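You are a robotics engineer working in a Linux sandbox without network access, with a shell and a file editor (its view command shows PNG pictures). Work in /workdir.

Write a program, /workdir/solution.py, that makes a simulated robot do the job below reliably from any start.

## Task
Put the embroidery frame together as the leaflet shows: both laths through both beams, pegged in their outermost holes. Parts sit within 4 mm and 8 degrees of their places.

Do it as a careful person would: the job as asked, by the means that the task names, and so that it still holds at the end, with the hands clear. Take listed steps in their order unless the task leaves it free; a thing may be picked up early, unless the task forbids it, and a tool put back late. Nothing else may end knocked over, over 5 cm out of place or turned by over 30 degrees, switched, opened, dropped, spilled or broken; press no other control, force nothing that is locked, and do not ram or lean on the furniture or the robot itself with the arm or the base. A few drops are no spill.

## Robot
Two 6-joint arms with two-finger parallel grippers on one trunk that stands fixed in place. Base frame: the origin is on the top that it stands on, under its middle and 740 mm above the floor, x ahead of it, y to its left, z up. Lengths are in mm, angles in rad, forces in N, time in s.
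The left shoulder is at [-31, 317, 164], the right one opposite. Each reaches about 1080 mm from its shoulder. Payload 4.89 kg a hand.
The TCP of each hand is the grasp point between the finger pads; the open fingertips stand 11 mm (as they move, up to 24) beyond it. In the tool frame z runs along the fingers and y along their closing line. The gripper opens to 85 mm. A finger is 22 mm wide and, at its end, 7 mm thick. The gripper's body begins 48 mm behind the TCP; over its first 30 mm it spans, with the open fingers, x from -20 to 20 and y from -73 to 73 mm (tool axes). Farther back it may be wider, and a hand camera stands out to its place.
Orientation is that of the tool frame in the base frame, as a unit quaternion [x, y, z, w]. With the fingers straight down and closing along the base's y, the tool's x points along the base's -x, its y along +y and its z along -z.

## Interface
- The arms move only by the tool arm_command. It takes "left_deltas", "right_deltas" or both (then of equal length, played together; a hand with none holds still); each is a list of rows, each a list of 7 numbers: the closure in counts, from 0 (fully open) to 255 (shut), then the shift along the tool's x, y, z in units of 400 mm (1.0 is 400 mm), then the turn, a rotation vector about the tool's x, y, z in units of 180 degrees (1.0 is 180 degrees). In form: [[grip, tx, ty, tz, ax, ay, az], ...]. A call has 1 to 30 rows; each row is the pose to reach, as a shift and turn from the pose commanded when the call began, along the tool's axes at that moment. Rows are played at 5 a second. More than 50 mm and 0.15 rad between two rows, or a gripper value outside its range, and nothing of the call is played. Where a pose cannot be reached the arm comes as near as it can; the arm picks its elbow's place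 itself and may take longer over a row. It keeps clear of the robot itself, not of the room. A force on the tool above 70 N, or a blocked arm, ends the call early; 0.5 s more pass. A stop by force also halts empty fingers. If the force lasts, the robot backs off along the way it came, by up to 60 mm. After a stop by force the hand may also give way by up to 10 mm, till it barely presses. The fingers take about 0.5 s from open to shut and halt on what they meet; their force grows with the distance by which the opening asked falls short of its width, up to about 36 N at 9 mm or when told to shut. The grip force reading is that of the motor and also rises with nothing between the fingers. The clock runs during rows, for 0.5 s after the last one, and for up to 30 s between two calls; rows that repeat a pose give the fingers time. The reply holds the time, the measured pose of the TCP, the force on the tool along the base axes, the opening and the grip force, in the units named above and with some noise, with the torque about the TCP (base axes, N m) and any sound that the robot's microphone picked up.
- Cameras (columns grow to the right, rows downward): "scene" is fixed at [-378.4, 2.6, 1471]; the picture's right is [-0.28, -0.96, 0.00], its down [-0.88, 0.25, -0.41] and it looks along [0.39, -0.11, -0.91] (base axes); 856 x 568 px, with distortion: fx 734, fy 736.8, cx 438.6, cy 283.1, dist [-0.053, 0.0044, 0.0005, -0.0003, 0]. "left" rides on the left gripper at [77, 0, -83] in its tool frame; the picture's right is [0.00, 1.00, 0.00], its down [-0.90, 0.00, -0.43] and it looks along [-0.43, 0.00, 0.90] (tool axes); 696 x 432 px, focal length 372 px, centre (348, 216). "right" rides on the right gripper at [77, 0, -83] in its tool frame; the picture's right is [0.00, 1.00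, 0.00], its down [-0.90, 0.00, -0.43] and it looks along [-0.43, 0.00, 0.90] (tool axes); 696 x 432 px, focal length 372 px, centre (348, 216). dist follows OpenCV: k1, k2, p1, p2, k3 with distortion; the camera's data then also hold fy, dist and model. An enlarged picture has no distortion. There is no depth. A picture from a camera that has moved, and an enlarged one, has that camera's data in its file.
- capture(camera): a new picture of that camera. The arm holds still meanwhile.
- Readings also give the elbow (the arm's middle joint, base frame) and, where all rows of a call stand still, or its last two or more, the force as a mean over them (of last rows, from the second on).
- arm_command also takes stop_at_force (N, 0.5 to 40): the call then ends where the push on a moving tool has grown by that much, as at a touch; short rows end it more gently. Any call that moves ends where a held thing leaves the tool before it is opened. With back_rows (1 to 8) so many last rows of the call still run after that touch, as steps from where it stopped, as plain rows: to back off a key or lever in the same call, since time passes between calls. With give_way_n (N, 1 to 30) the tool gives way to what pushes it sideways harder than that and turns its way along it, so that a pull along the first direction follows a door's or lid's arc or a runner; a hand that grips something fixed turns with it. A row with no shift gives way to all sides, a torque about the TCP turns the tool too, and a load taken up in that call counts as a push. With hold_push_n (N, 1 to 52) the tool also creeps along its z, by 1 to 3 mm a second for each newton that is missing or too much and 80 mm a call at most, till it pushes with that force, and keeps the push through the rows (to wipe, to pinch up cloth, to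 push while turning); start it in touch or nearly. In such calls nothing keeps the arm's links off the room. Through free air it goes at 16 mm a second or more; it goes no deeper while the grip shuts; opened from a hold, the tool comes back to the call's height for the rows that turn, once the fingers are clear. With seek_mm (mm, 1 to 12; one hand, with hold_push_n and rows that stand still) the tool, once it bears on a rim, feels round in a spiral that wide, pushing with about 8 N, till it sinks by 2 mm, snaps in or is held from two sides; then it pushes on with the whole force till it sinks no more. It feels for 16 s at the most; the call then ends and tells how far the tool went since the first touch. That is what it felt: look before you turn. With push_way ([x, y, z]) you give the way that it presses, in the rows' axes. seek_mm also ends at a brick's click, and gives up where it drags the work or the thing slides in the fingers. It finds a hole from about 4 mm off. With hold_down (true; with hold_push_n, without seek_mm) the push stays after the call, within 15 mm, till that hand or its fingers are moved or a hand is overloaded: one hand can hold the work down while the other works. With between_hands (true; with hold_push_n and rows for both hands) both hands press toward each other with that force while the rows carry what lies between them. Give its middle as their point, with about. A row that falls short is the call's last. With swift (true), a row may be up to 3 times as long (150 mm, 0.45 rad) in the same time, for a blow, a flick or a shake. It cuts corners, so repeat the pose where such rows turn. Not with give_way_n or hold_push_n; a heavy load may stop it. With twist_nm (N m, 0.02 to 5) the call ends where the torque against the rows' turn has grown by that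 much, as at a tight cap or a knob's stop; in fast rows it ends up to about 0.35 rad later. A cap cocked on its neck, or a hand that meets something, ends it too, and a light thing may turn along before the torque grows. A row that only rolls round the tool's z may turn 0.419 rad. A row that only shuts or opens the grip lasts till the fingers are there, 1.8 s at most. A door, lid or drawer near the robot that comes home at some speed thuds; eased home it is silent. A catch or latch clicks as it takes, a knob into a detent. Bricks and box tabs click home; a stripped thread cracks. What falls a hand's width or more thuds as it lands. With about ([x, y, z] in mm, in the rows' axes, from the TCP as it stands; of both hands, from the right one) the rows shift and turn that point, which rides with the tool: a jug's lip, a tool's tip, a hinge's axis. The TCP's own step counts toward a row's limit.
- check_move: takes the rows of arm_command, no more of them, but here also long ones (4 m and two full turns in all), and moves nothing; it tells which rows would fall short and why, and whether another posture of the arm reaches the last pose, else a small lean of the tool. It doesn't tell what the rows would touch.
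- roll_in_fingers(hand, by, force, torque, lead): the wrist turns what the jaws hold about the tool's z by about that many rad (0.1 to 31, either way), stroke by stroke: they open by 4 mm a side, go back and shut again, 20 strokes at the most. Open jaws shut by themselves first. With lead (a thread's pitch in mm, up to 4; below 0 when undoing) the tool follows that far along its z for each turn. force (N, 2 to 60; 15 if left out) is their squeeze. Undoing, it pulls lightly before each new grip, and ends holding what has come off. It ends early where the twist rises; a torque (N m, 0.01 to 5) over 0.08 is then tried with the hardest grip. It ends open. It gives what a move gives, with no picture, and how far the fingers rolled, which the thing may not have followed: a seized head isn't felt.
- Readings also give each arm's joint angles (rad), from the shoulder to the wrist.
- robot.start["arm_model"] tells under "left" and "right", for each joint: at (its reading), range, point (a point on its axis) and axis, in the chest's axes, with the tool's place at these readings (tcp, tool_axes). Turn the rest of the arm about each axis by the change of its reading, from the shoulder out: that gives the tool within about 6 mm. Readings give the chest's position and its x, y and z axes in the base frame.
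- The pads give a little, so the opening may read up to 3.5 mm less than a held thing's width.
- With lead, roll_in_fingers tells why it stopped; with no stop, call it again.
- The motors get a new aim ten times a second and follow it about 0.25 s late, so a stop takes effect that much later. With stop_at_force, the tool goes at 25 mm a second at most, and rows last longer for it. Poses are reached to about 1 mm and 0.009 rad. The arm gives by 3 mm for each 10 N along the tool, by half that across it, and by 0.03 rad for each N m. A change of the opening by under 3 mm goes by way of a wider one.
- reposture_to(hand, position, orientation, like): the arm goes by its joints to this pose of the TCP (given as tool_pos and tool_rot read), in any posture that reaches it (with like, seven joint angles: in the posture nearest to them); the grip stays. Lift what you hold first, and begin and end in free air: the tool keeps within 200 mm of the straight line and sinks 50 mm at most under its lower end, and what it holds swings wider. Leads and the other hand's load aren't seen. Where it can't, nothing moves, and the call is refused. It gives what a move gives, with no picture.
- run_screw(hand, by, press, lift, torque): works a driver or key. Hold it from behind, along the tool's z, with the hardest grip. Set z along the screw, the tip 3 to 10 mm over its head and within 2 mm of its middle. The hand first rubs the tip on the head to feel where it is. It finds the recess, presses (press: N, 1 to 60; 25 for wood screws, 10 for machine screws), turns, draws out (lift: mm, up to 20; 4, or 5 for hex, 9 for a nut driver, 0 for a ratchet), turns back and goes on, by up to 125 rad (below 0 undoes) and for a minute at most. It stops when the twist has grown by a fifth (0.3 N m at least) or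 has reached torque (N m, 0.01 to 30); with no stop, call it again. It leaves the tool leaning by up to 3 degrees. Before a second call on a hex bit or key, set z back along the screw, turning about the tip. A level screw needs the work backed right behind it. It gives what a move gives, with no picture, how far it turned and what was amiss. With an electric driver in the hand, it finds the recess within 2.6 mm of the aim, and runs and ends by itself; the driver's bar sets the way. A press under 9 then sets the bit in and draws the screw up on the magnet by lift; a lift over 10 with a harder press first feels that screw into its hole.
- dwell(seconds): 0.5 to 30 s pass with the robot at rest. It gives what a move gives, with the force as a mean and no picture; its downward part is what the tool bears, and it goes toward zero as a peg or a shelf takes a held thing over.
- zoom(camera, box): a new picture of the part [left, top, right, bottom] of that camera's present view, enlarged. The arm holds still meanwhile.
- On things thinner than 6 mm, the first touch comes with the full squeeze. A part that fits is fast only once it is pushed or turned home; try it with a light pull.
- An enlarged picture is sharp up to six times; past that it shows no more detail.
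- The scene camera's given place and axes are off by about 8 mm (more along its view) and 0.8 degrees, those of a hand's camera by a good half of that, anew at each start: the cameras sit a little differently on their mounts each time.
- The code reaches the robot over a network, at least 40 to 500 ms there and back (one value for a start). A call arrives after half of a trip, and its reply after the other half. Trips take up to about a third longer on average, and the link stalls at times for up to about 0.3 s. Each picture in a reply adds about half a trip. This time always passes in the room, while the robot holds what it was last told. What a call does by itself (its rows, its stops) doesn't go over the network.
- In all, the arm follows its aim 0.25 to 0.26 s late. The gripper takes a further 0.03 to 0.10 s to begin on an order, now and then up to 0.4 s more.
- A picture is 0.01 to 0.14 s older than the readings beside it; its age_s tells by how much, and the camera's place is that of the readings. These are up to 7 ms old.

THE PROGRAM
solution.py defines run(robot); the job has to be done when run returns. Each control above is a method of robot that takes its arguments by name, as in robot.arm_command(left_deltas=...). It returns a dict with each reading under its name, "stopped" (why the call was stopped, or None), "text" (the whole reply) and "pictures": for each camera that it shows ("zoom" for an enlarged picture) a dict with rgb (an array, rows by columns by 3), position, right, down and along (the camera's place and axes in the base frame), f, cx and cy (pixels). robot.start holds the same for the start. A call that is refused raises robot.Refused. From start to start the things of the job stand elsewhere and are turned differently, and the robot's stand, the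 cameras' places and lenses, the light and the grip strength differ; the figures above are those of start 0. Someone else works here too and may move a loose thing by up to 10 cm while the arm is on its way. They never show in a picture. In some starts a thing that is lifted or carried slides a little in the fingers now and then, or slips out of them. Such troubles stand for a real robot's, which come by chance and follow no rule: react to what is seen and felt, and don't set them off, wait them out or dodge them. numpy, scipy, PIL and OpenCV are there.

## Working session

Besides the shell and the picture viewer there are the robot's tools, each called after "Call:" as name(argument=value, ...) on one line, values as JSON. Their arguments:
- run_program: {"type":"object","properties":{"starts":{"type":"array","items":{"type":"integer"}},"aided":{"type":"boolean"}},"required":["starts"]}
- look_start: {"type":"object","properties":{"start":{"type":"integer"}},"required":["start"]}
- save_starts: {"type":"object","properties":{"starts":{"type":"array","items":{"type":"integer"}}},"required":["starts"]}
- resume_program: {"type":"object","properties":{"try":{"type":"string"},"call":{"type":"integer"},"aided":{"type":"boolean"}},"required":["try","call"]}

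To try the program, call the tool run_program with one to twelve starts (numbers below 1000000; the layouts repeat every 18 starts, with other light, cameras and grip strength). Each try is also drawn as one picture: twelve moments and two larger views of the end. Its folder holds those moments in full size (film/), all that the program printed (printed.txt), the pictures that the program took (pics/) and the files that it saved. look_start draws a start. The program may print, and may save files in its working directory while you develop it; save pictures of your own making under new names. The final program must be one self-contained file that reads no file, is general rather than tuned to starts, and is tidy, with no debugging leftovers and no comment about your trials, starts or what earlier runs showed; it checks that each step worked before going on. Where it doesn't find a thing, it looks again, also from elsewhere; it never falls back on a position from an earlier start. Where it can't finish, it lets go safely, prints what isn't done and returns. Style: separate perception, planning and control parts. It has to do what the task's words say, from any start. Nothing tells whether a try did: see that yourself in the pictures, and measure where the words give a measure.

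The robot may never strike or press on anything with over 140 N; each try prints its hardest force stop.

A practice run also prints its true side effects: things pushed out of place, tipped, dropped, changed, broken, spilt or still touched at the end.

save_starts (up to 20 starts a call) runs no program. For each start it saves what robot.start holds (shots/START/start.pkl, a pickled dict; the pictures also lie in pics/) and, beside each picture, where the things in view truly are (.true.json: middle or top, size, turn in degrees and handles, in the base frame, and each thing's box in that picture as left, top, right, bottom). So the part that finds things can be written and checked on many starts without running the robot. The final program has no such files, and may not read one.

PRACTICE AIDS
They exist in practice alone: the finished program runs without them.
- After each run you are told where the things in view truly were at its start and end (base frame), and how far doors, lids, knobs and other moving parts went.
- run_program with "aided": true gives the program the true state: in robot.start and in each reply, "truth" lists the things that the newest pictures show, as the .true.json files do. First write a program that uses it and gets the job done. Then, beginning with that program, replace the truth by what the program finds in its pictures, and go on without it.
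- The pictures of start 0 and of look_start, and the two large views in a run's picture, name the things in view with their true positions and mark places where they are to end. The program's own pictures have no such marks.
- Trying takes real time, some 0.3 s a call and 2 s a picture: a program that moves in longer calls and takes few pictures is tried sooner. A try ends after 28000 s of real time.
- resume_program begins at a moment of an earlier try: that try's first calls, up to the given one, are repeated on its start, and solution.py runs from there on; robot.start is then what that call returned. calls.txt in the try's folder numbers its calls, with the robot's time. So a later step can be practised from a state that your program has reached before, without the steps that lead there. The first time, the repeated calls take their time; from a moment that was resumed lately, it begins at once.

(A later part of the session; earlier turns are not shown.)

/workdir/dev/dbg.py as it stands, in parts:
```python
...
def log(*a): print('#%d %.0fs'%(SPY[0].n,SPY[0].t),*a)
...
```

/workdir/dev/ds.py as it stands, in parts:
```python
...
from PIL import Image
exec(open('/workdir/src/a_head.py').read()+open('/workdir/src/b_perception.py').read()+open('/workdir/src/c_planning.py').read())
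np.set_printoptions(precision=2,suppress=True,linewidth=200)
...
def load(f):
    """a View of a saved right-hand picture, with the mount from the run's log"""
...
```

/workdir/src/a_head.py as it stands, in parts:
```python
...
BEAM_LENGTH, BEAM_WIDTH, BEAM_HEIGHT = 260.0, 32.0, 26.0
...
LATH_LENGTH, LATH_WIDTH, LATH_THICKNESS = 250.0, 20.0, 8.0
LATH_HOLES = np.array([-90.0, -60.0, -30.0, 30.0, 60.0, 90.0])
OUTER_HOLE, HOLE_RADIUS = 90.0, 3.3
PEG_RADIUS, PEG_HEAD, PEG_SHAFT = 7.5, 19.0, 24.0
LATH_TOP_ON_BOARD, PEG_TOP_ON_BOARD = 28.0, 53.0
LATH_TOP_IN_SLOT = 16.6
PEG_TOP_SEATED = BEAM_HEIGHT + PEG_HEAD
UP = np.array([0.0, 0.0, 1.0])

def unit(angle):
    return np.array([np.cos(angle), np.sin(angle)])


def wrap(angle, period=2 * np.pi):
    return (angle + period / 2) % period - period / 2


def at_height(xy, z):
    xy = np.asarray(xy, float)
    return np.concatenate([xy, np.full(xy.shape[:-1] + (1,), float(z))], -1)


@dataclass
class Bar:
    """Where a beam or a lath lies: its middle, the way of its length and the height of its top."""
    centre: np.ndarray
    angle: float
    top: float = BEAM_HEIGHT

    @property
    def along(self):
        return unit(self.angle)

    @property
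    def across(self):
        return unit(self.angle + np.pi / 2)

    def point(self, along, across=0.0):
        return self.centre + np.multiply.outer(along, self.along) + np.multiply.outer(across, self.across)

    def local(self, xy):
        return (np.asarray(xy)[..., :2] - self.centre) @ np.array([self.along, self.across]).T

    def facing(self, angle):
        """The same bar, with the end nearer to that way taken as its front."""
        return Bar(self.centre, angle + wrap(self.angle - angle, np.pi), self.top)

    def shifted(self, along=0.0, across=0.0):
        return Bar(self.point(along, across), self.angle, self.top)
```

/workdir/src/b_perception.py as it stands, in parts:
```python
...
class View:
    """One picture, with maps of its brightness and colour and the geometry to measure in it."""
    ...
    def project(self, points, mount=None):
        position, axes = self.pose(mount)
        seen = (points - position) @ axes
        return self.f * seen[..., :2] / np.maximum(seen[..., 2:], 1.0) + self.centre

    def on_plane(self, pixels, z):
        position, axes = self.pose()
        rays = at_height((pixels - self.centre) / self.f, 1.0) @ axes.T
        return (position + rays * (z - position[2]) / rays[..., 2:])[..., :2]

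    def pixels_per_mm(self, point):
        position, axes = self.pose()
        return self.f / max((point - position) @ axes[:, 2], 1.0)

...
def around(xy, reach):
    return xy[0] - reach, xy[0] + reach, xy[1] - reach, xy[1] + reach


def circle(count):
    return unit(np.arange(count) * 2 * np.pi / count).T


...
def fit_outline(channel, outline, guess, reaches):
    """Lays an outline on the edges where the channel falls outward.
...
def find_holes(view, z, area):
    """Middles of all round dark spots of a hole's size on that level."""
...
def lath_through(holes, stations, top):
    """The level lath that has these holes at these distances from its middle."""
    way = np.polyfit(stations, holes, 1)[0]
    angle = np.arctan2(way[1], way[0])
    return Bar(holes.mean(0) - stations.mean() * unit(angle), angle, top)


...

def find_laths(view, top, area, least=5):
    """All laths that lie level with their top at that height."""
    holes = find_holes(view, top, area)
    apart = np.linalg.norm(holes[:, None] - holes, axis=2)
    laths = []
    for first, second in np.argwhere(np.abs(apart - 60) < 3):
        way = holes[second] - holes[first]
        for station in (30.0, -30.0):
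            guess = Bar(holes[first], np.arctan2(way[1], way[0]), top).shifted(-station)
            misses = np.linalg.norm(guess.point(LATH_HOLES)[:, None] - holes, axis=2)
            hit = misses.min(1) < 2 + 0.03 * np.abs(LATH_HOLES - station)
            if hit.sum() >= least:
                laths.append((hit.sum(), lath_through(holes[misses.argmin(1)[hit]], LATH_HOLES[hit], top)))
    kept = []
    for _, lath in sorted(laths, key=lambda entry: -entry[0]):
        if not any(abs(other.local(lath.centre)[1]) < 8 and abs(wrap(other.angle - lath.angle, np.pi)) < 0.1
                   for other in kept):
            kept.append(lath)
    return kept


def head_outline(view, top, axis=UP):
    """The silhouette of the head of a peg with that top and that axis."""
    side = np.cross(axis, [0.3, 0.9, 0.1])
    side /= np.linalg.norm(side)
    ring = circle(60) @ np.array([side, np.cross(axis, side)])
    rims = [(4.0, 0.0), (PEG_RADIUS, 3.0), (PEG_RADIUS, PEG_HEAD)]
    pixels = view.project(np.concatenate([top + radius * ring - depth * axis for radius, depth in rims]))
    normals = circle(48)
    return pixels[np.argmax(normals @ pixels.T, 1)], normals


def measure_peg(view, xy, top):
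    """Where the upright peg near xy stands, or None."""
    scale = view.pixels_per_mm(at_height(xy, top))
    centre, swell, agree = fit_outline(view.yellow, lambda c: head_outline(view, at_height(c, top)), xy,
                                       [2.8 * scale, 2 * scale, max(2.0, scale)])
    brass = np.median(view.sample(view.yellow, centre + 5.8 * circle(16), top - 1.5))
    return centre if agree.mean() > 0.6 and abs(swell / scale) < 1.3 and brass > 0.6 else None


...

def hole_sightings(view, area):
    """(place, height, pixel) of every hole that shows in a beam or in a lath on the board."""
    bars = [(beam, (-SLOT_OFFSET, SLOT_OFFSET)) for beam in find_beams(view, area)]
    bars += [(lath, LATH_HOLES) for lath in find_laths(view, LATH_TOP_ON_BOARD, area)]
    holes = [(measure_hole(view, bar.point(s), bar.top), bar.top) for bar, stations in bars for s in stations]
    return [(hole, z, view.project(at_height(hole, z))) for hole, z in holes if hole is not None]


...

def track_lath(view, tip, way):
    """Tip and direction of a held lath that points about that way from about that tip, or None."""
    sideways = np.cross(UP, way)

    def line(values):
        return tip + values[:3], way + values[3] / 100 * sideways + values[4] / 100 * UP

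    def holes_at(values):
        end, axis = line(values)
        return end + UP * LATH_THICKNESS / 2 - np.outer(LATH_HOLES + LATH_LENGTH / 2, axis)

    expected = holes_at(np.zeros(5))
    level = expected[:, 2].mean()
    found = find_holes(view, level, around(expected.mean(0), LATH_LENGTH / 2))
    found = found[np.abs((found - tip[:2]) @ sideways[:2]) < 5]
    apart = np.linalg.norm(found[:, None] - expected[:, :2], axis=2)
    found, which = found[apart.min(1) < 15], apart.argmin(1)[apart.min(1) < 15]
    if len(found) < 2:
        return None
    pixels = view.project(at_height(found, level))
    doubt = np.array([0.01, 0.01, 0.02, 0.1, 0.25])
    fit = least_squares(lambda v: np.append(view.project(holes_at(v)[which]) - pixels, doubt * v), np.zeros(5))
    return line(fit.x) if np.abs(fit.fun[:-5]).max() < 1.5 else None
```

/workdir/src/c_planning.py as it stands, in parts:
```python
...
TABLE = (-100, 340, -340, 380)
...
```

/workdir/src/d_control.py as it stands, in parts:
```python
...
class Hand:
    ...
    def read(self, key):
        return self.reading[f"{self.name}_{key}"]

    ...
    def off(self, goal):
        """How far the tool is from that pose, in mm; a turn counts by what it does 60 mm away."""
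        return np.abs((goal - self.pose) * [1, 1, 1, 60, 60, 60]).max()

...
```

```bash
cd /workdir; grep -v -e "cal " -e " lath (" runs/035_start*/printed.txt | cut -c14-220
```

```text
t20/printed.txt:#32 56s dropped at [178.00 -84.55 74.78 | -51.18 30.00 0.00] None
t20/printed.txt:#39 67s laths <137 -162 24 y-91 t0> <172 -74 19 y-142 t9>
t20/printed.txt:#52 84s dropped at [125.66 -120.30 76.43 | -23.05 28.16 0.14] None
t20/printed.txt:#59 94s laths <160 -131 18 y-118 t7> <185 -63 8 y-133 t3>
t20/printed.txt:#70 113s dropped at [161.43 120.00 93.58 | -7.14 30.00 0.00] None
t20/printed.txt:#79 126s pegs <61 -271 32 y89 t0> <111 -271 32 y89 t0> <161 -272 32 y89 t0> <144 210 8 y5 t90>
t20/printed.txt:#90 144s dropped at [164.29 100.00 94.38 | -1.43 30.00 0.00] None
t20/printed.txt:#99 157s pegs <61 -271 32 y89 t0> <111 -271 32 y89 t0> <171 21 8 y11 t90> <144 210 8 y5 t90>
t20/printed.txt:#111 176s dropped at [167.14 80.00 96.10 | 4.29 30.00 0.00] None
t20/printed.txt:#120 189s pegs <61 -271 32 y89 t0> <169 91 8 y10 t90> <171 21 8 y11 t90> <144 210 8 y5 t90>
t21/printed.txt:#30 54s TROUBLE the lath is not where it was
t24/printed.txt:#33 63s dropped at [186.00 -59.09 75.00 | -73.36 30.00 0.00] None
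t24/printed.txt:#40 76s laths <126 -161 24 y-93 t0> <182 -47 18 y-161 t7>
t24/printed.txt:#53 96s dropped at [144.29 -40.00 75.79 | -55.00 28.00 0.00] None
t24/printed.txt:#60 108s laths <164 -69 13 y-143 t9> <190 -43 8 y-157 t2>
t24/printed.txt:#70 126s dropped at [170.00 60.00 95.15 | 10.00 30.00 0.00] None
t24/printed.txt:#79 140s pegs <46 -267 32 y87 t0> <96 -269 32 y87 t0> <146 -272 32 y87 t0> <162 133 18 y2 t133>
t24/printed.txt:#91 160s dropped at [163.64 -54.55 95.22 | 48.18 30.00 0.00] None
t24/printed.txt:#100 174s pegs <45 -267 32 y87 t0> <95 -269 32 y87 t0> <136 42 10 y-58 t99> <162 133 18 y2 t133>
t24/printed.txt:#111 194s dropped at [170.00 60.00 94.98 | 10.00 30.00 0.00] None
t24/printed.txt:#120 208s pegs <45 -267 32 y87 t0> <169 84 8 y12 t90> <136 42 10 y-58 t99> <162 134 18 y0 t135>
t26/printed.txt:#35 59s dropped at [174.00 -97.27 75.82 | -40.09 30.00 0.00] None
t26/printed.txt:#42 70s laths <108 -160 24 y-90 t0> <177 -84 4 y-122 t0>
t26/printed.txt:#54 87s dropped at [141.43 -20.00 76.56 | -60.00 28.00 0.00] None
t26/printed.txt:#61 98s laths <159 -46 11 y-151 t6> <177 -84 4 y-122 t0>
t26/printed.txt:#73 117s dropped at [168.18 27.27 94.42 | 20.91 30.00 0.00] None
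t26/printed.txt:#82 129s pegs <33 -270 32 y90 t0> <83 -270 32 y90 t0> <133 -270 32 y90 t0> <149 93 20 y7 t144>
t26/printed.txt:#92 145s dropped at [164.55 -38.18 95.19 | 42.73 30.00 0.00] None
t26/printed.txt:#101 157s pegs <33 -270 32 y90 t0> <83 -270 32 y90 t0> <185 -21 8 y-178 t90> <149 93 20 y7 t144>
t26/printed.txt:#112 175s dropped at [168.18 27.27 94.86 | 20.91 30.00 0.00] None
t26/printed.txt:#121 187s pegs <33 -270 32 y90 t0> <179 55 8 y-157 t90> <185 -21 8 y-178 t90> <149 94 20 y8 t145>
t28/printed.txt:#33 56s dropped at [178.00 -84.55 75.22 | -51.18 30.00 0.00] None
t28/printed.txt:#40 67s laths <108 -160 24 y-90 t0> <177 -71 9 y-135 t3>
t28/printed.txt:#53 84s dropped at [150.00 -80.00 76.09 | -45.00 28.00 0.00] None
t28/printed.txt:#60 95s laths <174 -105 10 y-133 t4> <177 -71 9 y-135 t3>
t28/printed.txt:#70 109s dropped at [170.92 -190.99 93.69 | 79.97 29.95 -0.03] None
t28/printed.txt:#79 122s pegs <33 -270 32 y90 t0> <133 -270 32 y90 t0> <167 -175 16 y11 t90>
t28/printed.txt:#89 139s dropped at [158.57 140.00 94.73 | -12.86 30.00 0.00] None
t28/printed.txt:#98 152s pegs <33 -270 32 y90 t0> <130 206 8 y30 t90> <167 -175 16 y11 t90>
t28/printed.txt:#107 167s dropped at [166.36 -5.45 94.80 | 31.82 30.00 0.00] None
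t28/printed.txt:#116 179s pegs <33 -270 32 y90 t0> <167 72 22 y-35 t180> <130 206 8 y30 t90> <167 -175 16 y11 t90>
t31/printed.txt:#33 60s dropped at [170.00 -110.00 76.07 | -29.00 30.00 0.00] None
t31/printed.txt:#40 71s laths <108 -160 24 y-90 t0> <172 -82 4 y67 t180>
t31/printed.txt:#53 89s dropped at [140.32 -89.91 75.43 | -39.40 28.01 -0.02] None
t31/printed.txt:#60 101s laths <170 -112 17 y-129 t37> <172 -82 4 y67 t180>
t31/printed.txt:#70 118s dropped at [165.45 -21.82 95.43 | 37.27 30.00 0.00] None
t31/printed.txt:#79 131s pegs <33 -270 32 y90 t0> <83 -270 32 y90 t0> <163 -4 8 y-5 t90>
t31/printed.txt:#89 149s dropped at [164.29 100.00 93.21 | -1.43 30.00 0.00] None
t31/printed.txt:#98 163s pegs <33 -270 32 y90 t0> <83 -270 32 y90 t0> <98 264 8 y-38 t90> <163 -4 8 y-5 t90>
t31/printed.txt:#109 183s dropped at [164.29 100.00 97.48 | -1.43 30.00 0.00] None
t31/printed.txt:#118 196s pegs <33 -270 32 y90 t0> <111 12 8 y-26 t90> <98 264 8 y-38 t90> <163 -4 8 y-5 t90>
t33/printed.txt:#33 57s dropped at [172.00 -103.64 75.14 | -34.55 30.00 0.00] None
t33/printed.txt:#40 67s laths <108 -160 24 y-90 t0> <170 -93 8 y-114 t24>
t33/printed.txt:#50 82s dropped at [147.14 -60.00 75.46 | -50.00 28.00 0.00] None
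t33/printed.txt:#57 93s laths <170 -89 12 y-146 t0> <170 -92 4 y-113 t0>
t33/printed.txt:#67 108s dropped at [162.73 -70.91 95.03 | 53.64 30.00 0.00] None
t33/printed.txt:#76 120s pegs <33 -270 32 y90 t0> <83 -270 32 y90 t0> <133 -270 32 y90 t0> <172 -6 8 y164 t90>
t33/printed.txt:#88 139s dropped at [167.27 10.91 96.04 | 26.36 30.00 0.00] None
t33/printed.txt:#97 151s pegs <33 -270 32 y90 t0> <83 -270 32 y90 t0> <159 60 22 y-27 t180> <172 -6 8 y164 t90>
t33/printed.txt:#107 170s dropped at [155.71 160.00 93.91 | -18.57 30.00 0.00] None
t33/printed.txt:#116 183s pegs <33 -270 32 y90 t0> <146 237 8 y3 t90> <159 60 22 y-27 t180> <172 -6 8 y164 t90>
t35/printed.txt:#34 64s dropped at [178.00 -84.55 74.56 | -51.18 30.00 0.00] None
t35/printed.txt:#41 76s laths <108 -160 24 y-90 t0> <176 -69 9 y-138 t3>
t35/printed.txt:#54 94s dropped at [141.43 -20.00 75.24 | -60.00 28.00 0.00] stopped in row 1 (right hand): the held thing left the tool; the commanded pose is now the measured one
t35/printed.txt:#61 105s laths <106 -158 24 y-91 t0> <176 -69 9 y-138 t3>
t35/printed.txt:#70 121s dropped at [163.64 -54.55 93.84 | 48.18 30.00 0.00] None
t35/printed.txt:#79 135s pegs <33 -270 32 y90 t0> <83 -270 32 y90 t0> <133 -270 32 y90 t0> <163 26 8 y-7 t90>
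t35/printed.txt:#89 153s dropped at [167.27 10.91 94.45 | 26.36 30.00 0.00] None
t35/printed.txt:#98 167s pegs <33 -270 32 y90 t0> <83 -270 32 y90 t0> <154 88 8 y2 t90> <257 17 8 y17 t90>
t35/printed.txt:#110 188s dropped at [170.00 60.00 96.80 | 10.00 30.00 0.00] None
t35/printed.txt:#119 202s pegs <33 -270 32 y90 t0> <146 110 7 y73 t90> <153 88 7 y17 t79> <257 17 8 y17 t90>
```

```bash
cd /workdir; ls runs/035_start*/col2.pkl; cat > dev/c2.py <<'E'
import pickle,numpy as np,cv2,glob
from PIL import Image
exec(''.join(open('/workdir/src/'+f).read() for f in ('a_head.py','b_perception.py','c_planning.py')))
np.set_printoptions(precision=2,suppress=True,linewidth=200)
STARTS=[20,21,24,26,28,31,33,35]
def data(s,tag=None,run='035',name='col2'):
    m,c,ft,D=pickle.load(open(f'/workdir/runs/{run}_start{s}/{name}.pkl','rb'))
    cam=object.__new__(Camera); cam.mount,cam.cast,cam.from_tool=m,c,ft
    out=[]
    for t,pic,pose,T in D:
        if tag is None or t==tag:
            T=T['things'] if isinstance(T,dict) else T
            v=View(pic,cam,pose[:3]); v.rgb=np.asarray(pic['rgb']); v.T=T; v.tool=pose; out.append(v)
    return out
def tr(v,name): return [t for t in v.T if t['name']==name]
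def sheet(ims,cols,f='/workdir/dev/m1.png'):
    h,w=ims[0].shape[:2]; M=np.zeros((h*((len(ims)+cols-1)//cols),w*cols,3),np.uint8)
    for k,i in enumerate(ims): M[k//cols*h:k//cols*h+h,k%cols*w:k%cols*w+w]=i if i.ndim==3 else i[...,None]
    Image.fromarray(M).save(f)
def crop(v,p,r=22,n=110,ch=None):
    c=v.project(np.array(p,float)); s=v.pixels_per_mm(np.array(p,float))*r
    g=np.stack(np.meshgrid(np.linspace(-s,s,n),np.linspace(-s,s,n)),-1)+c
    return cv2.remap(v.rgb if ch is None else np.clip(ch,0,255).astype(np.uint8),g[...,0].astype(np.float32),g[...,1].astype(np.float32),cv2.INTER_CUBIC)
E
python - <<'E'
exec(open('/workdir/dev/c2.py').read())
ims=[]
for s in STARTS:
    v=data(s,'pegview')[0]
    P=sorted([t['centre'] for t in tr(v,'brass peg')])
    for ch in (None,v.yellow*150,v.rgb[...,2]*1.8):
        for p in P: ims.append(crop(v,[p[0],p[1],48],ch=ch))
sheet(ims,12)
E
```

```text
runs/035_start20/col2.pkl
runs/035_start21/col2.pkl
runs/035_start24/col2.pkl
runs/035_start26/col2.pkl
runs/035_start28/col2.pkl
runs/035_start31/col2.pkl
runs/035_start33/col2.pkl
runs/035_start35/col2.pkl
```

View /workdir/dev/m1.png

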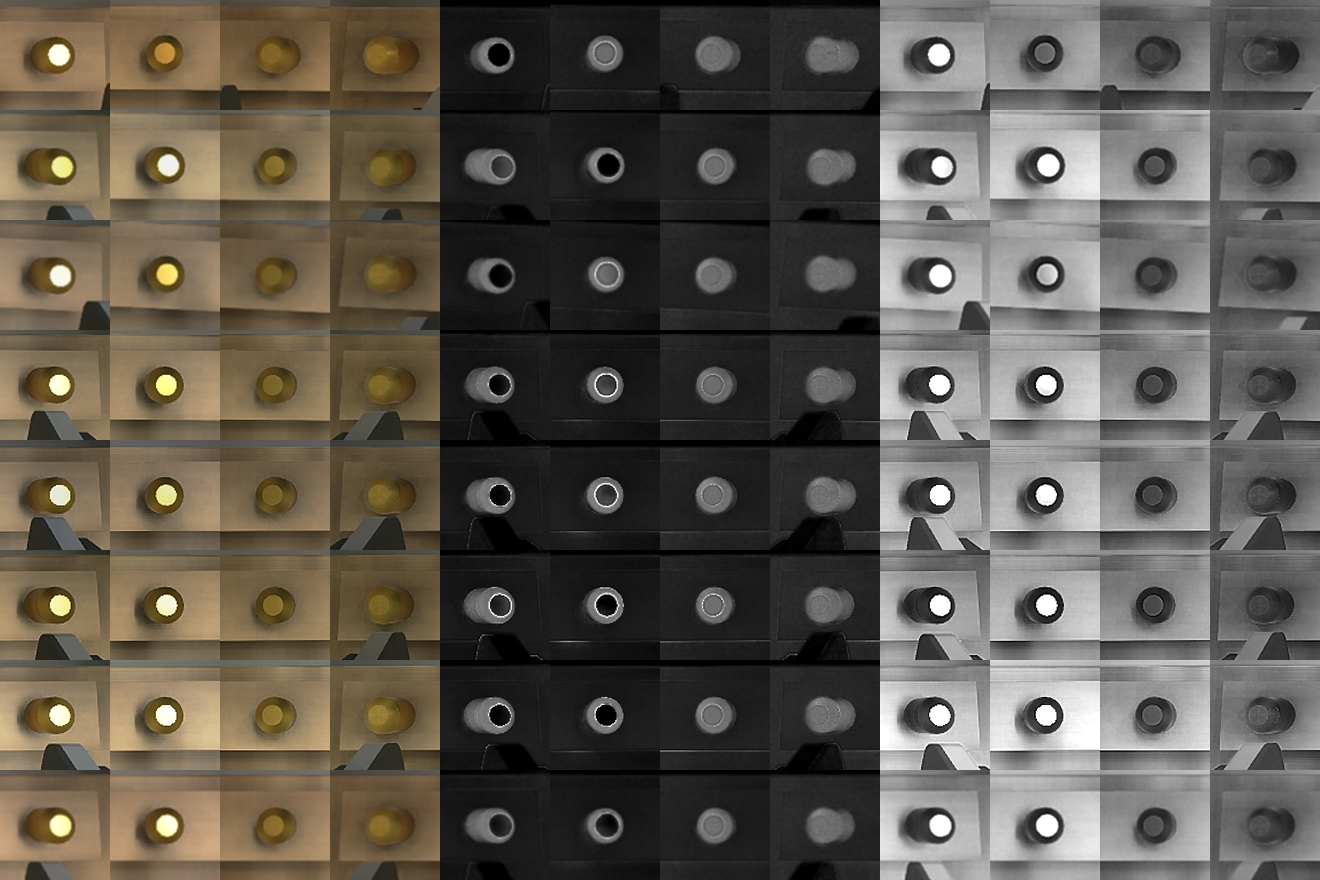

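```bash
cd /workdir; python - <<'E'
exec(open('/workdir/dev/c2.py').read())
ims=[]
for s in STARTS:
    if s==21: continue
    row=[]
    v=data(s,'peglifted')[0]; p=max([t['centre'] for t in tr(v,'brass peg')],key=lambda c:c[2])
    row+=[crop(v,[p[0],p[1],p[2]+16],26,ch=ch) for ch in (None,v.yellow*150)]
    V=data(s,'peg')[-3:]
    P={tuple(np.round(np.array(t['centre'])/3)):t['centre'] for v in V for t in tr(v,'brass peg') if t['centre'][1]>-250}
    for p in list(P.values())[:3]:
        v=min(V,key=lambda v:np.linalg.norm(v.project(np.array(p,float))-[348,170]))
        row+=[crop(v,p,36,ch=ch) for ch in (None,v.yellow*150)]
    ims+=row+[row[0]*0]*(8-len(row))
sheet([cv2.resize(i,(150,150),interpolation=cv2.INTER_CUBIC) for i in ims],8)
E
```

```text
(no output)
```

View /workdir/dev/m1.png

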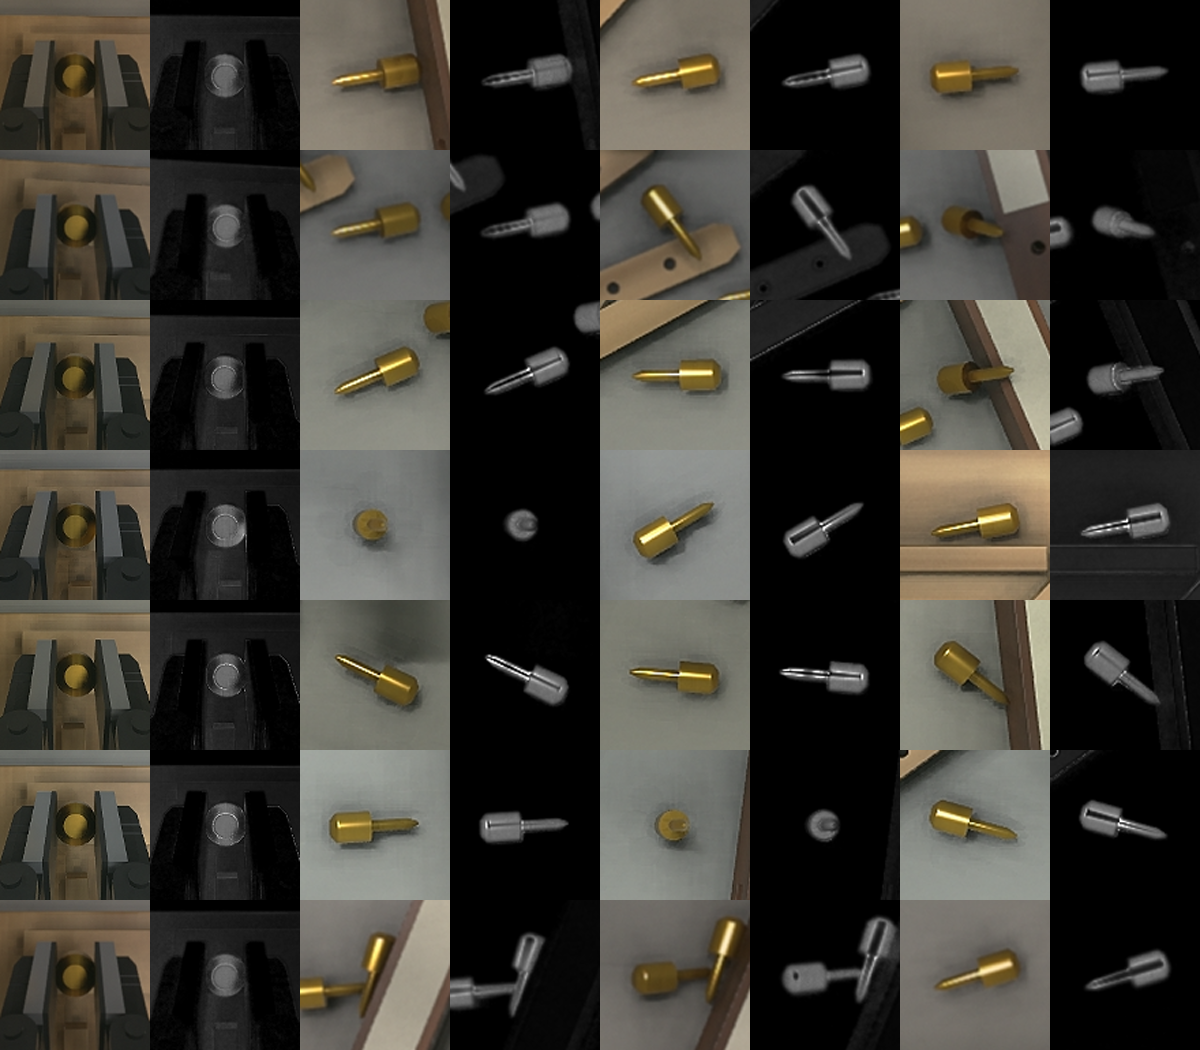

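```bash
cd /workdir; cp -r src dev/src_v1; python - <<'E'
import re
a=open('src/a_head.py').read()
a=a.replace("LATH_TOP_ON_BOARD, PEG_TOP_ON_BOARD = 28.0, 53.0","LATH_TOP_ON_BOARD, BLOCK_TOP = 28.0, 34.0")
a=a.replace("PEG_TOP_SEATED = BEAM_HEIGHT + PEG_HEAD\n","")
a=a.rstrip()+'''


@dataclass
class Rod:
    """A lath or a peg anywhere in space: its tip, and the way that the tip points."""
    tip: np.ndarray
    way: np.ndarray

    @classmethod
    def of(cls, lath):
        """A level lath, with its rear end taken as the tip."""
        return cls(at_height(lath.point(-LATH_LENGTH / 2), lath.top - LATH_THICKNESS / 2), at_height(-lath.along, 0))

    @property
    def heading(self):
        return np.arctan2(self.way[1], self.way[0])

    @property
    def rise(self):
        return np.arcsin(self.way[2])

    def behind(self, distance):
        return self.tip - np.multiply.outer(distance, self.way)

    def changed(self, values):
        """The rod moved by three values in mm and turned about its tip by two in hundredths of a radian."""
        rise = self.rise + values[4] / 100
        return Rod(self.tip + values[:3], at_height(np.cos(rise) * unit(self.heading + values[3] / 100), np.sin(rise)))


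'''
a=a.replace("PEG_RADIUS, PEG_HEAD, PEG_SHAFT = 7.5, 19.0, 24.0\n","PEG_RADIUS, PEG_HEAD, PEG_SHAFT = 7.5, 19.0, 24.0\nTIP_TO_HEAD = PEG_SHAFT + PEG_HEAD / 2\n")
open('src/a_head.py','w').write(a)

b=open('src/b_perception.py').read()
i=b.index("def find_laths("); j=b.index("def head_outline(")
b=b[:i]+'''def find_laths(view, top, area, least=5, leeway=0.03):
    """All laths with their top at about that height; the leeway is how far their holes' spacing may seem off."""
    holes = find_holes(view, top, area)
    apart = np.linalg.norm(holes[:, None] - holes, axis=2)
    laths = []
    for first, second in np.argwhere(np.abs(apart / 60 - 1) < leeway):
        for station in (30.0, -30.0):
            expected = holes[first] + np.outer(LATH_HOLES - station, holes[second] - holes[first]) / 60
            misses = np.linalg.norm(expected[:, None] - holes, axis=2)
            hit = misses.min(1) < 2 + 0.03 * np.abs(LATH_HOLES - station)
            if hit.sum() >= least:
                laths.append((hit.sum(), lath_through(holes[misses.argmin(1)[hit]], LATH_HOLES[hit], top)))
    kept = []
    for _, lath in sorted(laths, key=lambda entry: -entry[0]):
        if not any(abs(other.local(lath.centre)[1]) < 8 and abs(wrap(other.angle - lath.angle, np.pi)) < 0.1
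                   for other in kept):
            kept.append(lath)
    return kept


def locate_lath(views, guess, firmness):
    """The lath near the guess, in space, or None. The firmness is how far the slope of the guess is trusted."""
    def holes_of(rod):
        return rod.behind(LATH_HOLES + LATH_LENGTH / 2) + UP * LATH_THICKNESS / 2

    def misses(values):
        holes = holes_of(guess.changed(values))
        doubts = values * [0.01, 0.01, 0.02, 0.1 * firmness, 0.25 * firmness]
        return np.concatenate([(view.project(holes[which]) - pixels).ravel() for view, which, pixels in seen] + [doubts])

    seen, values = [], np.zeros(5)
    for view in views:
        expected = holes_of(guess.changed(values))
        level = expected[:, 2].mean()
        found = find_holes(view, level, around(expected.mean(0), LATH_LENGTH / 2))
        offsets = found[:, None] - view.on_plane(view.project(expected), level)
        apart = np.linalg.norm(offsets, axis=2) + 2 * np.abs(offsets @ unit(guess.heading + np.pi / 2))
        near = apart.min(1) < 14
        if near.sum() < 2:
            return None
        seen.append((view, apart.argmin(1)[near], view.project(at_height(found[near], level))))
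        values = least_squares(misses, values).x
    return guess.changed(values) if np.abs(misses(values)[:-5]).max() < 2 else None


'''+b[j:]
i=b.index("def measure_peg("); j=b.index("def hole_sightings(")
b=b[:i]+'''def measure_peg(view, xy, floor):
    """Where the peg near xy stands in a hole on that level, or None."""
    top = floor + PEG_HEAD
    scale = view.pixels_per_mm(at_height(xy, top))
    centre, swell, agree = fit_outline(view.yellow, lambda c: head_outline(view, at_height(c, top)), xy,
                                       [2.8 * scale, 2 * scale, max(2.0, scale)])
    return centre if agree.mean() > 0.6 and abs(swell / scale) < 1.3 else None


def brass_spots(view, z, area):
    """Brass-coloured spots as thick as a peg's head, as (place on that level, which pixels belong to it)."""
    brass = ndimage.binary_fill_holes(ndimage.binary_closing(view.yellow > 0.5, iterations=2))
    regions, _ = ndimage.label(brass)
    depth = ndimage.distance_transform_edt(brass)
    spots = []
    for number in np.flatnonzero(np.bincount(regions.ravel())[1:] > 100) + 1:
        inside = regions == number
        deepest = depth[inside].max()
        place = view.on_plane(np.argwhere(inside & (depth > 0.7 * deepest)).mean(0)[::-1], z)
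        scale = view.pixels_per_mm(at_height(place, z))
        if (area[0] < place[0] < area[1] and area[2] < place[1] < area[3]
                and 5 < deepest / scale < 10.5 and inside.sum() / scale ** 2 < 800):
            spots.append((place, inside))
    return spots


def find_pegs(view, floor, area):
    """All pegs that stand in holes on that level."""
    pegs = [measure_peg(view, place, floor) for place, _ in brass_spots(view, floor + PEG_HEAD / 2, area)]
    return [peg for peg in pegs if peg is not None]


def locate_peg(views, head):
    """The peg with its head near that point, however it lies, by its shape in these views; or None."""
    stations = np.concatenate([np.arange(4.0, 27, 2), TIP_TO_HEAD + np.array([-2.5, 0, 2.0])])
    radii = np.where(stations < 28, 2.8, PEG_RADIUS + 0.2)
    seen = []
    for view in views:
        spots = brass_spots(view, head[2], around(head, 25))
        if spots:
            _, inside = min(spots, key=lambda spot: np.linalg.norm(spot[0] - head[:2]))
            pixels = np.argwhere(ndimage.binary_dilation(inside, iterations=10)[::2, ::2]) * 2
            seen.append((view, pixels[:, ::-1], inside[tuple(pixels.T)]))
    if len(seen) < 2:
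        return None

    def peg_of(values):
        way = values[3:] / np.linalg.norm(values[3:])
        return Rod(values[:3] + TIP_TO_HEAD * way, way)

    def misses(values, blur):
        parts = []
        for view, pixels, inside in seen:
            apart = np.linalg.norm(pixels[:, None] - view.project(peg_of(values).behind(stations)), axis=2)
            outside = (apart / view.pixels_per_mm(values[:3]) - radii).min(1)
            parts.append(0.5 - 0.5 * np.tanh(outside / blur) - inside)
        return np.concatenate(parts + [[np.linalg.norm(values[3:]) / TIP_TO_HEAD - 1]])

    ways = [UP, -UP, *at_height(circle(6), 0.2)]
    fits = [least_squares(misses, [*head, *TIP_TO_HEAD * way], args=(3.0,), max_nfev=15) for way in ways]
    fit = least_squares(misses, min(fits, key=lambda fit: fit.cost).x, args=(0.8,), max_nfev=20)
    wrong = (np.abs(fit.fun) > 0.5).sum() / sum(inside.sum() for _, _, inside in seen)
    log('peg fit', round(wrong, 2))
    return peg_of(fit.x) if wrong < 0.35 else None


'''+b[j:]
b=b[:b.index("def track_lath(")].rstrip()+"\n\n\n"
open('src/b_perception.py','w').write(b)
E
sed -i 's/^STARTS=/def log(*a): print("   ",*a,end=" ")\nSTARTS=/' dev/c2.py
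python - <<'E'
exec(open('/workdir/dev/c2.py').read())
import time
for s in STARTS:
    for v in data(s,'pegview'):
        P=np.array(sorted([t['centre'][:2] for t in tr(v,'brass peg')])); F=sorted(find_pegs(v,34.,(-100,340,-380,-60)),key=lambda p:p[0])
        print(s,len(F),'%.1f'%max([np.linalg.norm(P-f,axis=1).min() for f in F]+[0]),end=' | ')
    print()
for s in STARTS:
    if s==21: continue
    V=data(s,'peg')
    for k in (0,3,6):
        W=V[k:k+3]; P={tuple(t['centre']):t for v in W for t in tr(v,'brass peg') if t['centre'][1]>-250}
        if k<6: continue
        print(s,[len(brass_spots(v,10,(-60,300,-250,340))) for v in W])
        for c,t in P.items():
            t0=time.time(); r=locate_peg(W,np.array([c[0]+3,c[1]-3,10.]))
            print(c,t['yaw'],t['tilt'],None if r is None else (r.behind(21.5),round(np.degrees(r.heading)),round(90+np.degrees(r.rise))),round(time.time()-t0,1))
E
```

```text
20 4 0.6 | 20 4 0.4 | 20 4 0.7 | 
21 4 1.2 | 21 4 1.1 | 21 4 1.2 | 
24 4 0.8 | 24 3 0.5 | 24 4 0.5 | 
26 4 0.7 | 26 4 1.1 | 26 4 1.1 | 
28 4 0.9 | 28 4 0.9 | 28 4 0.3 | 
31 4 0.7 | 31 4 0.9 | 31 4 0.9 | 
33 4 1.0 | 33 4 0.9 | 33 4 0.6 | 
35 4 0.6 | 35 3 0.7 | 35 4 0.7 | 
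20 [2, 3, 3]
    peg fit 0.31 (169.0, 91.0, 8.0) 10.0 90 (array([169.06,  90.44,   9.31]), -81, 98) 0.3
    peg fit 0.29 (171.0, 21.0, 8.0) 11.0 90 (array([171.11,  21.37,   9.23]), -79, 87) 0.3
    peg fit 0.35 (144.0, 210.0, 8.0) 5.0 90 None 0.2
24 [2, 3, 3]
    peg fit 0.33 (169.0, 84.0, 8.0) 12.0 90 (array([168.97,  84.11,   6.18]), -79, 103) 0.3
    peg fit 0.16 (136.0, 42.0, 10.0) -58.0 99 (array([136.03,  42.16,   9.95]), 36, 99) 0.3
    peg fit 0.24 (162.0, 134.0, 18.0) 0.0 135 (array([162.16, 133.93,  18.11]), 80, 139) 0.2
26 [3, 3, 2]
    peg fit 0.23 (179.0, 55.0, 8.0) -157.0 90 (array([178.9 ,  54.94,   7.65]), -66, 88) 0.3
    peg fit 0.21 (185.0, -21.0, 8.0) -178.0 90 (array([185.01, -20.57,   6.89]), -88, 87) 0.3
    peg fit 0.23 (149.0, 94.0, 20.0) 8.0 145 (array([149.49,  94.17,  19.1 ]), 99, 148) 0.2
28 [2, 3, 2]
    peg fit 0.38 (167.0, 72.0, 22.0) -35.0 180 None 0.3
    peg fit 0.23 (130.0, 206.0, 8.0) 30.0 90 (array([130.28, 206.71,   6.24]), 120, 89) 0.2
    peg fit 0.15 (167.0, -175.0, 16.0) 11.0 90 (array([ 167.  , -175.24,   14.6 ]), -79, 97) 0.3
31 [2, 3, 3]
    peg fit 0.19 (111.0, 12.0, 8.0) -26.0 90 (array([111.35,  11.87,   8.11]), -116, 88) 0.3
    peg fit 0.23 (163.0, -4.0, 8.0) -5.0 90 (array([163.39,  -4.48,   7.8 ]), -95, 86) 0.3
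    peg fit 0.18 (98.0, 264.0, 8.0) -38.0 90 (array([ 98.82, 264.05,   7.95]), 54, 86) 0.3
33 [2, 3, 3]
    peg fit 0.26 (146.0, 237.0, 8.0) 3.0 90 (array([146.52, 235.58,  11.92]), 94, 126) 0.2
    peg fit 0.39 (159.0, 60.0, 22.0) -27.0 180 None 0.3
    peg fit 0.22 (172.0, -6.0, 8.0) 164.0 90 (array([171.7 ,  -6.5 ,   7.36]), 74, 89) 0.3
35 [2, 1, 1]
(146.0, 110.0, 7.0) 73.0 90 None 0.1
    peg fit 0.56 (153.0, 88.0, 7.0) 17.0 79 None 0.3
(257.0, 17.0, 8.0) 17.0 90 None 0.1
```

```bash
cd /workdir; python - <<'E'
exec(open('/workdir/dev/c2.py').read())
import time
for s in STARTS:
    if s==21: continue
    V=data(s,'lath')
    for W in (V[:2],V[2:]):
        T={tuple(t['centre']):(t['yaw']+90,t['tilt']) for v in W for t in tr(v,'frame lath')}
        print(s,T)
        for k,v in enumerate(W):
            t0=time.time()
            for l in find_laths(v,18.,TABLE,4,0.1):
                l=l.facing(-0.7); r=locate_lath([v],Rod.of(l),0.1); r2=locate_lath([v,W[1-k]],Rod.of(l),0.1)
                print('     ',k,*[None if q is None else (q.behind(125).round(1),round(np.degrees(wrap(q.heading-np.pi))),round(np.degrees(q.rise))) for q in (r,r2)],round(time.time()-t0,1))
E
```

```text
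20 {(137.0, -162.0, 24.0): (-1.0, 0), (172.0, -74.0, 19.0): (-52.0, 9)}
      0 (array([ 137.5, -161.7,   24.7]), -1, 0) (array([ 137.3, -161.7,   24.6]), -1, 0) 0.1
      0 (array([172.4, -72.9,  20.2]), -51, -7) (array([172.2, -72.9,  20.5]), -51, -7) 0.2
      1 (array([ 137.2, -162.1,   23.9]), -1, 0) (array([ 137.3, -161.7,   24.6]), -1, 0) 0.1
      1 (array([172. , -73. ,  20.2]), -51, -7) (array([172.2, -72.9,  20.5]), -51, -7) 0.2
20 {(160.0, -131.0, 18.0): (-28.0, 7), (185.0, -63.0, 8.0): (-43.0, 3)}
      0 (array([ 159.9, -130.8,   19. ]), -29, -7) (array([ 160. , -130.8,   18.7]), -29, -7) 0.1
      0 (array([185.5, -63.1,   9.4]), -43, -2) (array([185.5, -63.1,   9.2]), -43, -2) 0.2
      1 (array([ 160. , -130.8,   18.7]), -29, -7) (array([ 160. , -130.8,   18.7]), -29, -7) 0.1
      1 (array([185.5, -63.1,   8.9]), -43, -2) (array([185.5, -63.1,   9.2]), -43, -2) 0.2
24 {(126.0, -161.0, 24.0): (-3.0, 0), (182.0, -47.0, 18.0): (-71.0, 7)}
      0 (array([ 125.9, -160.8,   23.8]), -3, 0) (array([ 125.9, -160.8,   23.9]), -3, 0) 0.1
      0 (array([182.3, -46.6,  18.2]), -71, -7) (array([182.3, -46.6,  18.1]), -71, -7) 0.2
      1 (array([182.3, -46.6,  18.2]), -71, -7) (array([182.3, -46.6,  18.1]), -71, -7) 0.1
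      1 (array([ 125.9, -160.7,   24. ]), -3, 0) (array([ 125.9, -160.8,   23.9]), -3, 0) 0.2
24 {(164.0, -69.0, 13.0): (-53.0, 9), (190.0, -43.0, 8.0): (-67.0, 2)}
      0 (array([163.7, -68.9,  13.2]), -53, -4) (array([163.6, -68.9,  13.3]), -53, -4) 0.1
      0 (array([190.5, -43. ,   8.5]), -67, -2) (array([190.4, -42.9,   8.3]), -67, -2) 0.2
      1 (array([163.4, -69. ,  12.9]), -53, -4) (array([163.6, -68.9,  13.3]), -53, -4) 0.2
      1 (array([190.3, -42.9,   8. ]), -67, -2) (array([190.4, -42.9,   8.3]), -67, -2) 0.3
26 {(108.0, -160.0, 24.0): (0.0, 0), (177.0, -84.0, 4.0): (-32.0, 0)}
      0 (array([ 108.2, -159.6,   24. ]), 0, 0) (array([ 108.2, -159.6,   23.5]), 0, 0) 0.1
      0 (array([177.2, -84.1,   4.1]), -31, 0) (array([177.3, -84. ,   3.9]), -32, 0) 0.2
      1 (array([ 108.3, -159.6,   23.4]), 0, 0) (array([ 108.2, -159.6,   23.5]), 0, 0) 0.1
      1 (array([177.4, -84.2,   3.5]), -32, 0) (array([177.3, -84. ,   3.9]), -32, 0) 0.2
26 {(159.0, -46.0, 11.0): (-61.0, 6), (177.0, -84.0, 4.0): (-32.0, 0)}
      0 (array([159.4, -45.2,  11. ]), -61, -3) (array([159.4, -45.1,  10.7]), -61, -3) 0.1
      0 (array([177.2, -84.1,   4.1]), -32, 0) (array([177.3, -84. ,   3.8]), -31, 0) 0.2
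      1 (array([159.5, -45.1,  10.4]), -61, -3) (array([159.4, -45.1,  10.7]), -61, -3) 0.1
      1 (array([177.5, -83.6,   4.3]), -31, 0) (array([177.3, -83.9,   3.7]), -31, 0) 0.2
28 {(108.0, -160.0, 24.0): (0.0, 0), (177.0, -71.0, 9.0): (-45.0, 3)}
      0 (array([ 108.1, -160. ,   24.3]), 0, 0) (array([ 108.1, -160. ,   24.1]), 0, 0) 0.1
      0 (array([177.4, -70.7,   9.1]), -45, -2) (array([177.4, -70.7,   9. ]), -45, -2) 0.2
      1 (array([ 108.1, -160. ,   24.1]), 0, 0) (array([ 108.1, -160. ,   24.1]), 0, 0) 0.1
      1 (array([177.4, -70.7,   9.1]), -45, -2) (array([177.4, -70.7,   9. ]), -45, -2) 0.2
28 {(174.0, -105.0, 10.0): (-43.0, 4), (177.0, -71.0, 9.0): (-45.0, 3)}
      0 (array([ 174. , -105.2,   10.4]), -43, -3) (array([ 173.9, -105.2,   10.4]), -43, -3) 0.1
      0 (array([177.4, -70.5,   9.3]), -45, -2) (array([177.3, -70.5,   9.3]), -45, -2) 0.2
      1 (array([ 173.8, -105.1,   10.4]), -43, -3) (array([ 173.9, -105.2,   10.4]), -43, -3) 0.1
      1 (array([177.2, -70.6,   9. ]), -45, -2) (array([177.3, -70.5,   9.3]), -45, -2) 0.2
31 {(108.0, -160.0, 24.0): (0.0, 0), (172.0, -82.0, 4.0): (157.0, 180)}
      0 (array([ 108.4, -160.2,   24.3]), 0, 0) (array([ 108.2, -160.1,   23.8]), 0, 0) 0.1
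      0 (array([172.7, -82.1,   4.2]), -23, 0) (array([172.5, -82. ,   4.1]), -23, 0) 0.2
      1 (array([ 108.1, -159.8,   24.2]), 0, 0) (array([ 108.2, -160.1,   23.8]), 0, 0) 0.1
      1 (array([172.3, -81.9,   4. ]), -23, 0) (array([172.5, -82. ,   4.1]), -23, 0) 0.2
31 {(170.0, -112.0, 17.0): (-39.0, 37), (172.0, -82.0, 4.0): (157.0, 180)}
      0 (array([172.5, -81.8,   4.4]), -23, 0) (array([172.5, -81.7,   4.2]), -23, 0) 0.1
      1 (array([ 171.5, -109.7,   16.5]), -39, 0) (array([ 171.5, -109.7,   16.6]), -39, 0) 0.1
33 {(108.0, -160.0, 24.0): (0.0, 0), (170.0, -93.0, 8.0): (-24.0, 24)}
      0 (array([ 108.4, -159.9,   23.8]), 0, 0) (array([ 108.4, -159.9,   23.6]), 0, 0) 0.1
      0 (array([170.8, -91.6,   7.5]), -24, 0) (array([170.8, -91.5,   7.4]), -24, 0) 0.2
      1 (array([ 108.3, -159.8,   23.7]), 0, 0) (array([ 108.4, -159.9,   23.6]), 0, 0) 0.1
      1 (array([170.7, -91.5,   7.4]), -24, 0) (array([170.8, -91.5,   7.4]), -24, 0) 0.2
33 {(170.0, -89.0, 12.0): (-56.0, 0), (170.0, -92.0, 4.0): (-23.0, 0)}
      0 (array([170.6, -92.2,   4. ]), -23, 0) (array([170.6, -92.2,   4.1]), -23, 0) 0.1
      0 (array([170.4, -89. ,  12.1]), -56, 0) (array([170.4, -89. ,  12.1]), -56, 0) 0.2
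      1 (array([170.3, -89. ,  12.1]), -56, 0) (array([170.4, -89. ,  12.1]), -56, 0) 0.2
35 {(108.0, -160.0, 24.0): (0.0, 0), (176.0, -69.0, 9.0): (-48.0, 3)}
      0 (array([ 108.1, -160. ,   24.2]), 0, 0) (array([ 108.1, -159.9,   23.3]), 0, 0) 0.1
      0 (array([176.3, -69.4,   8.9]), -48, -2) (array([176.4, -69.1,   8.1]), -48, -2) 0.2
      1 (array([ 108.2, -159.5,   23.7]), 0, 0) (array([ 108.1, -159.9,   23.3]), 0, 0) 0.1
      1 (array([176.5, -69. ,   8.5]), -48, -2) (array([176.4, -69.1,   8.1]), -48, -2) 0.2
35 {(106.0, -158.0, 24.0): (-1.0, 0), (176.0, -69.0, 9.0): (-48.0, 3)}
      0 (array([ 105.7, -158.5,   23.9]), -1, 0) (array([ 105.7, -158.5,   23.8]), -1, 0) 0.1
      0 (array([176.4, -69.3,   8.6]), -48, -2) (array([176.4, -69.2,   8.4]), -48, -2) 0.2
      1 (array([ 105.9, -158.3,   24.1]), -1, 0) (array([ 105.7, -158.5,   23.8]), -1, 0) 0.1
      1 (array([176.5, -69.1,   8.9]), -48, -2) (array([176.4, -69.2,   8.4]), -48, -2) 0.2
```

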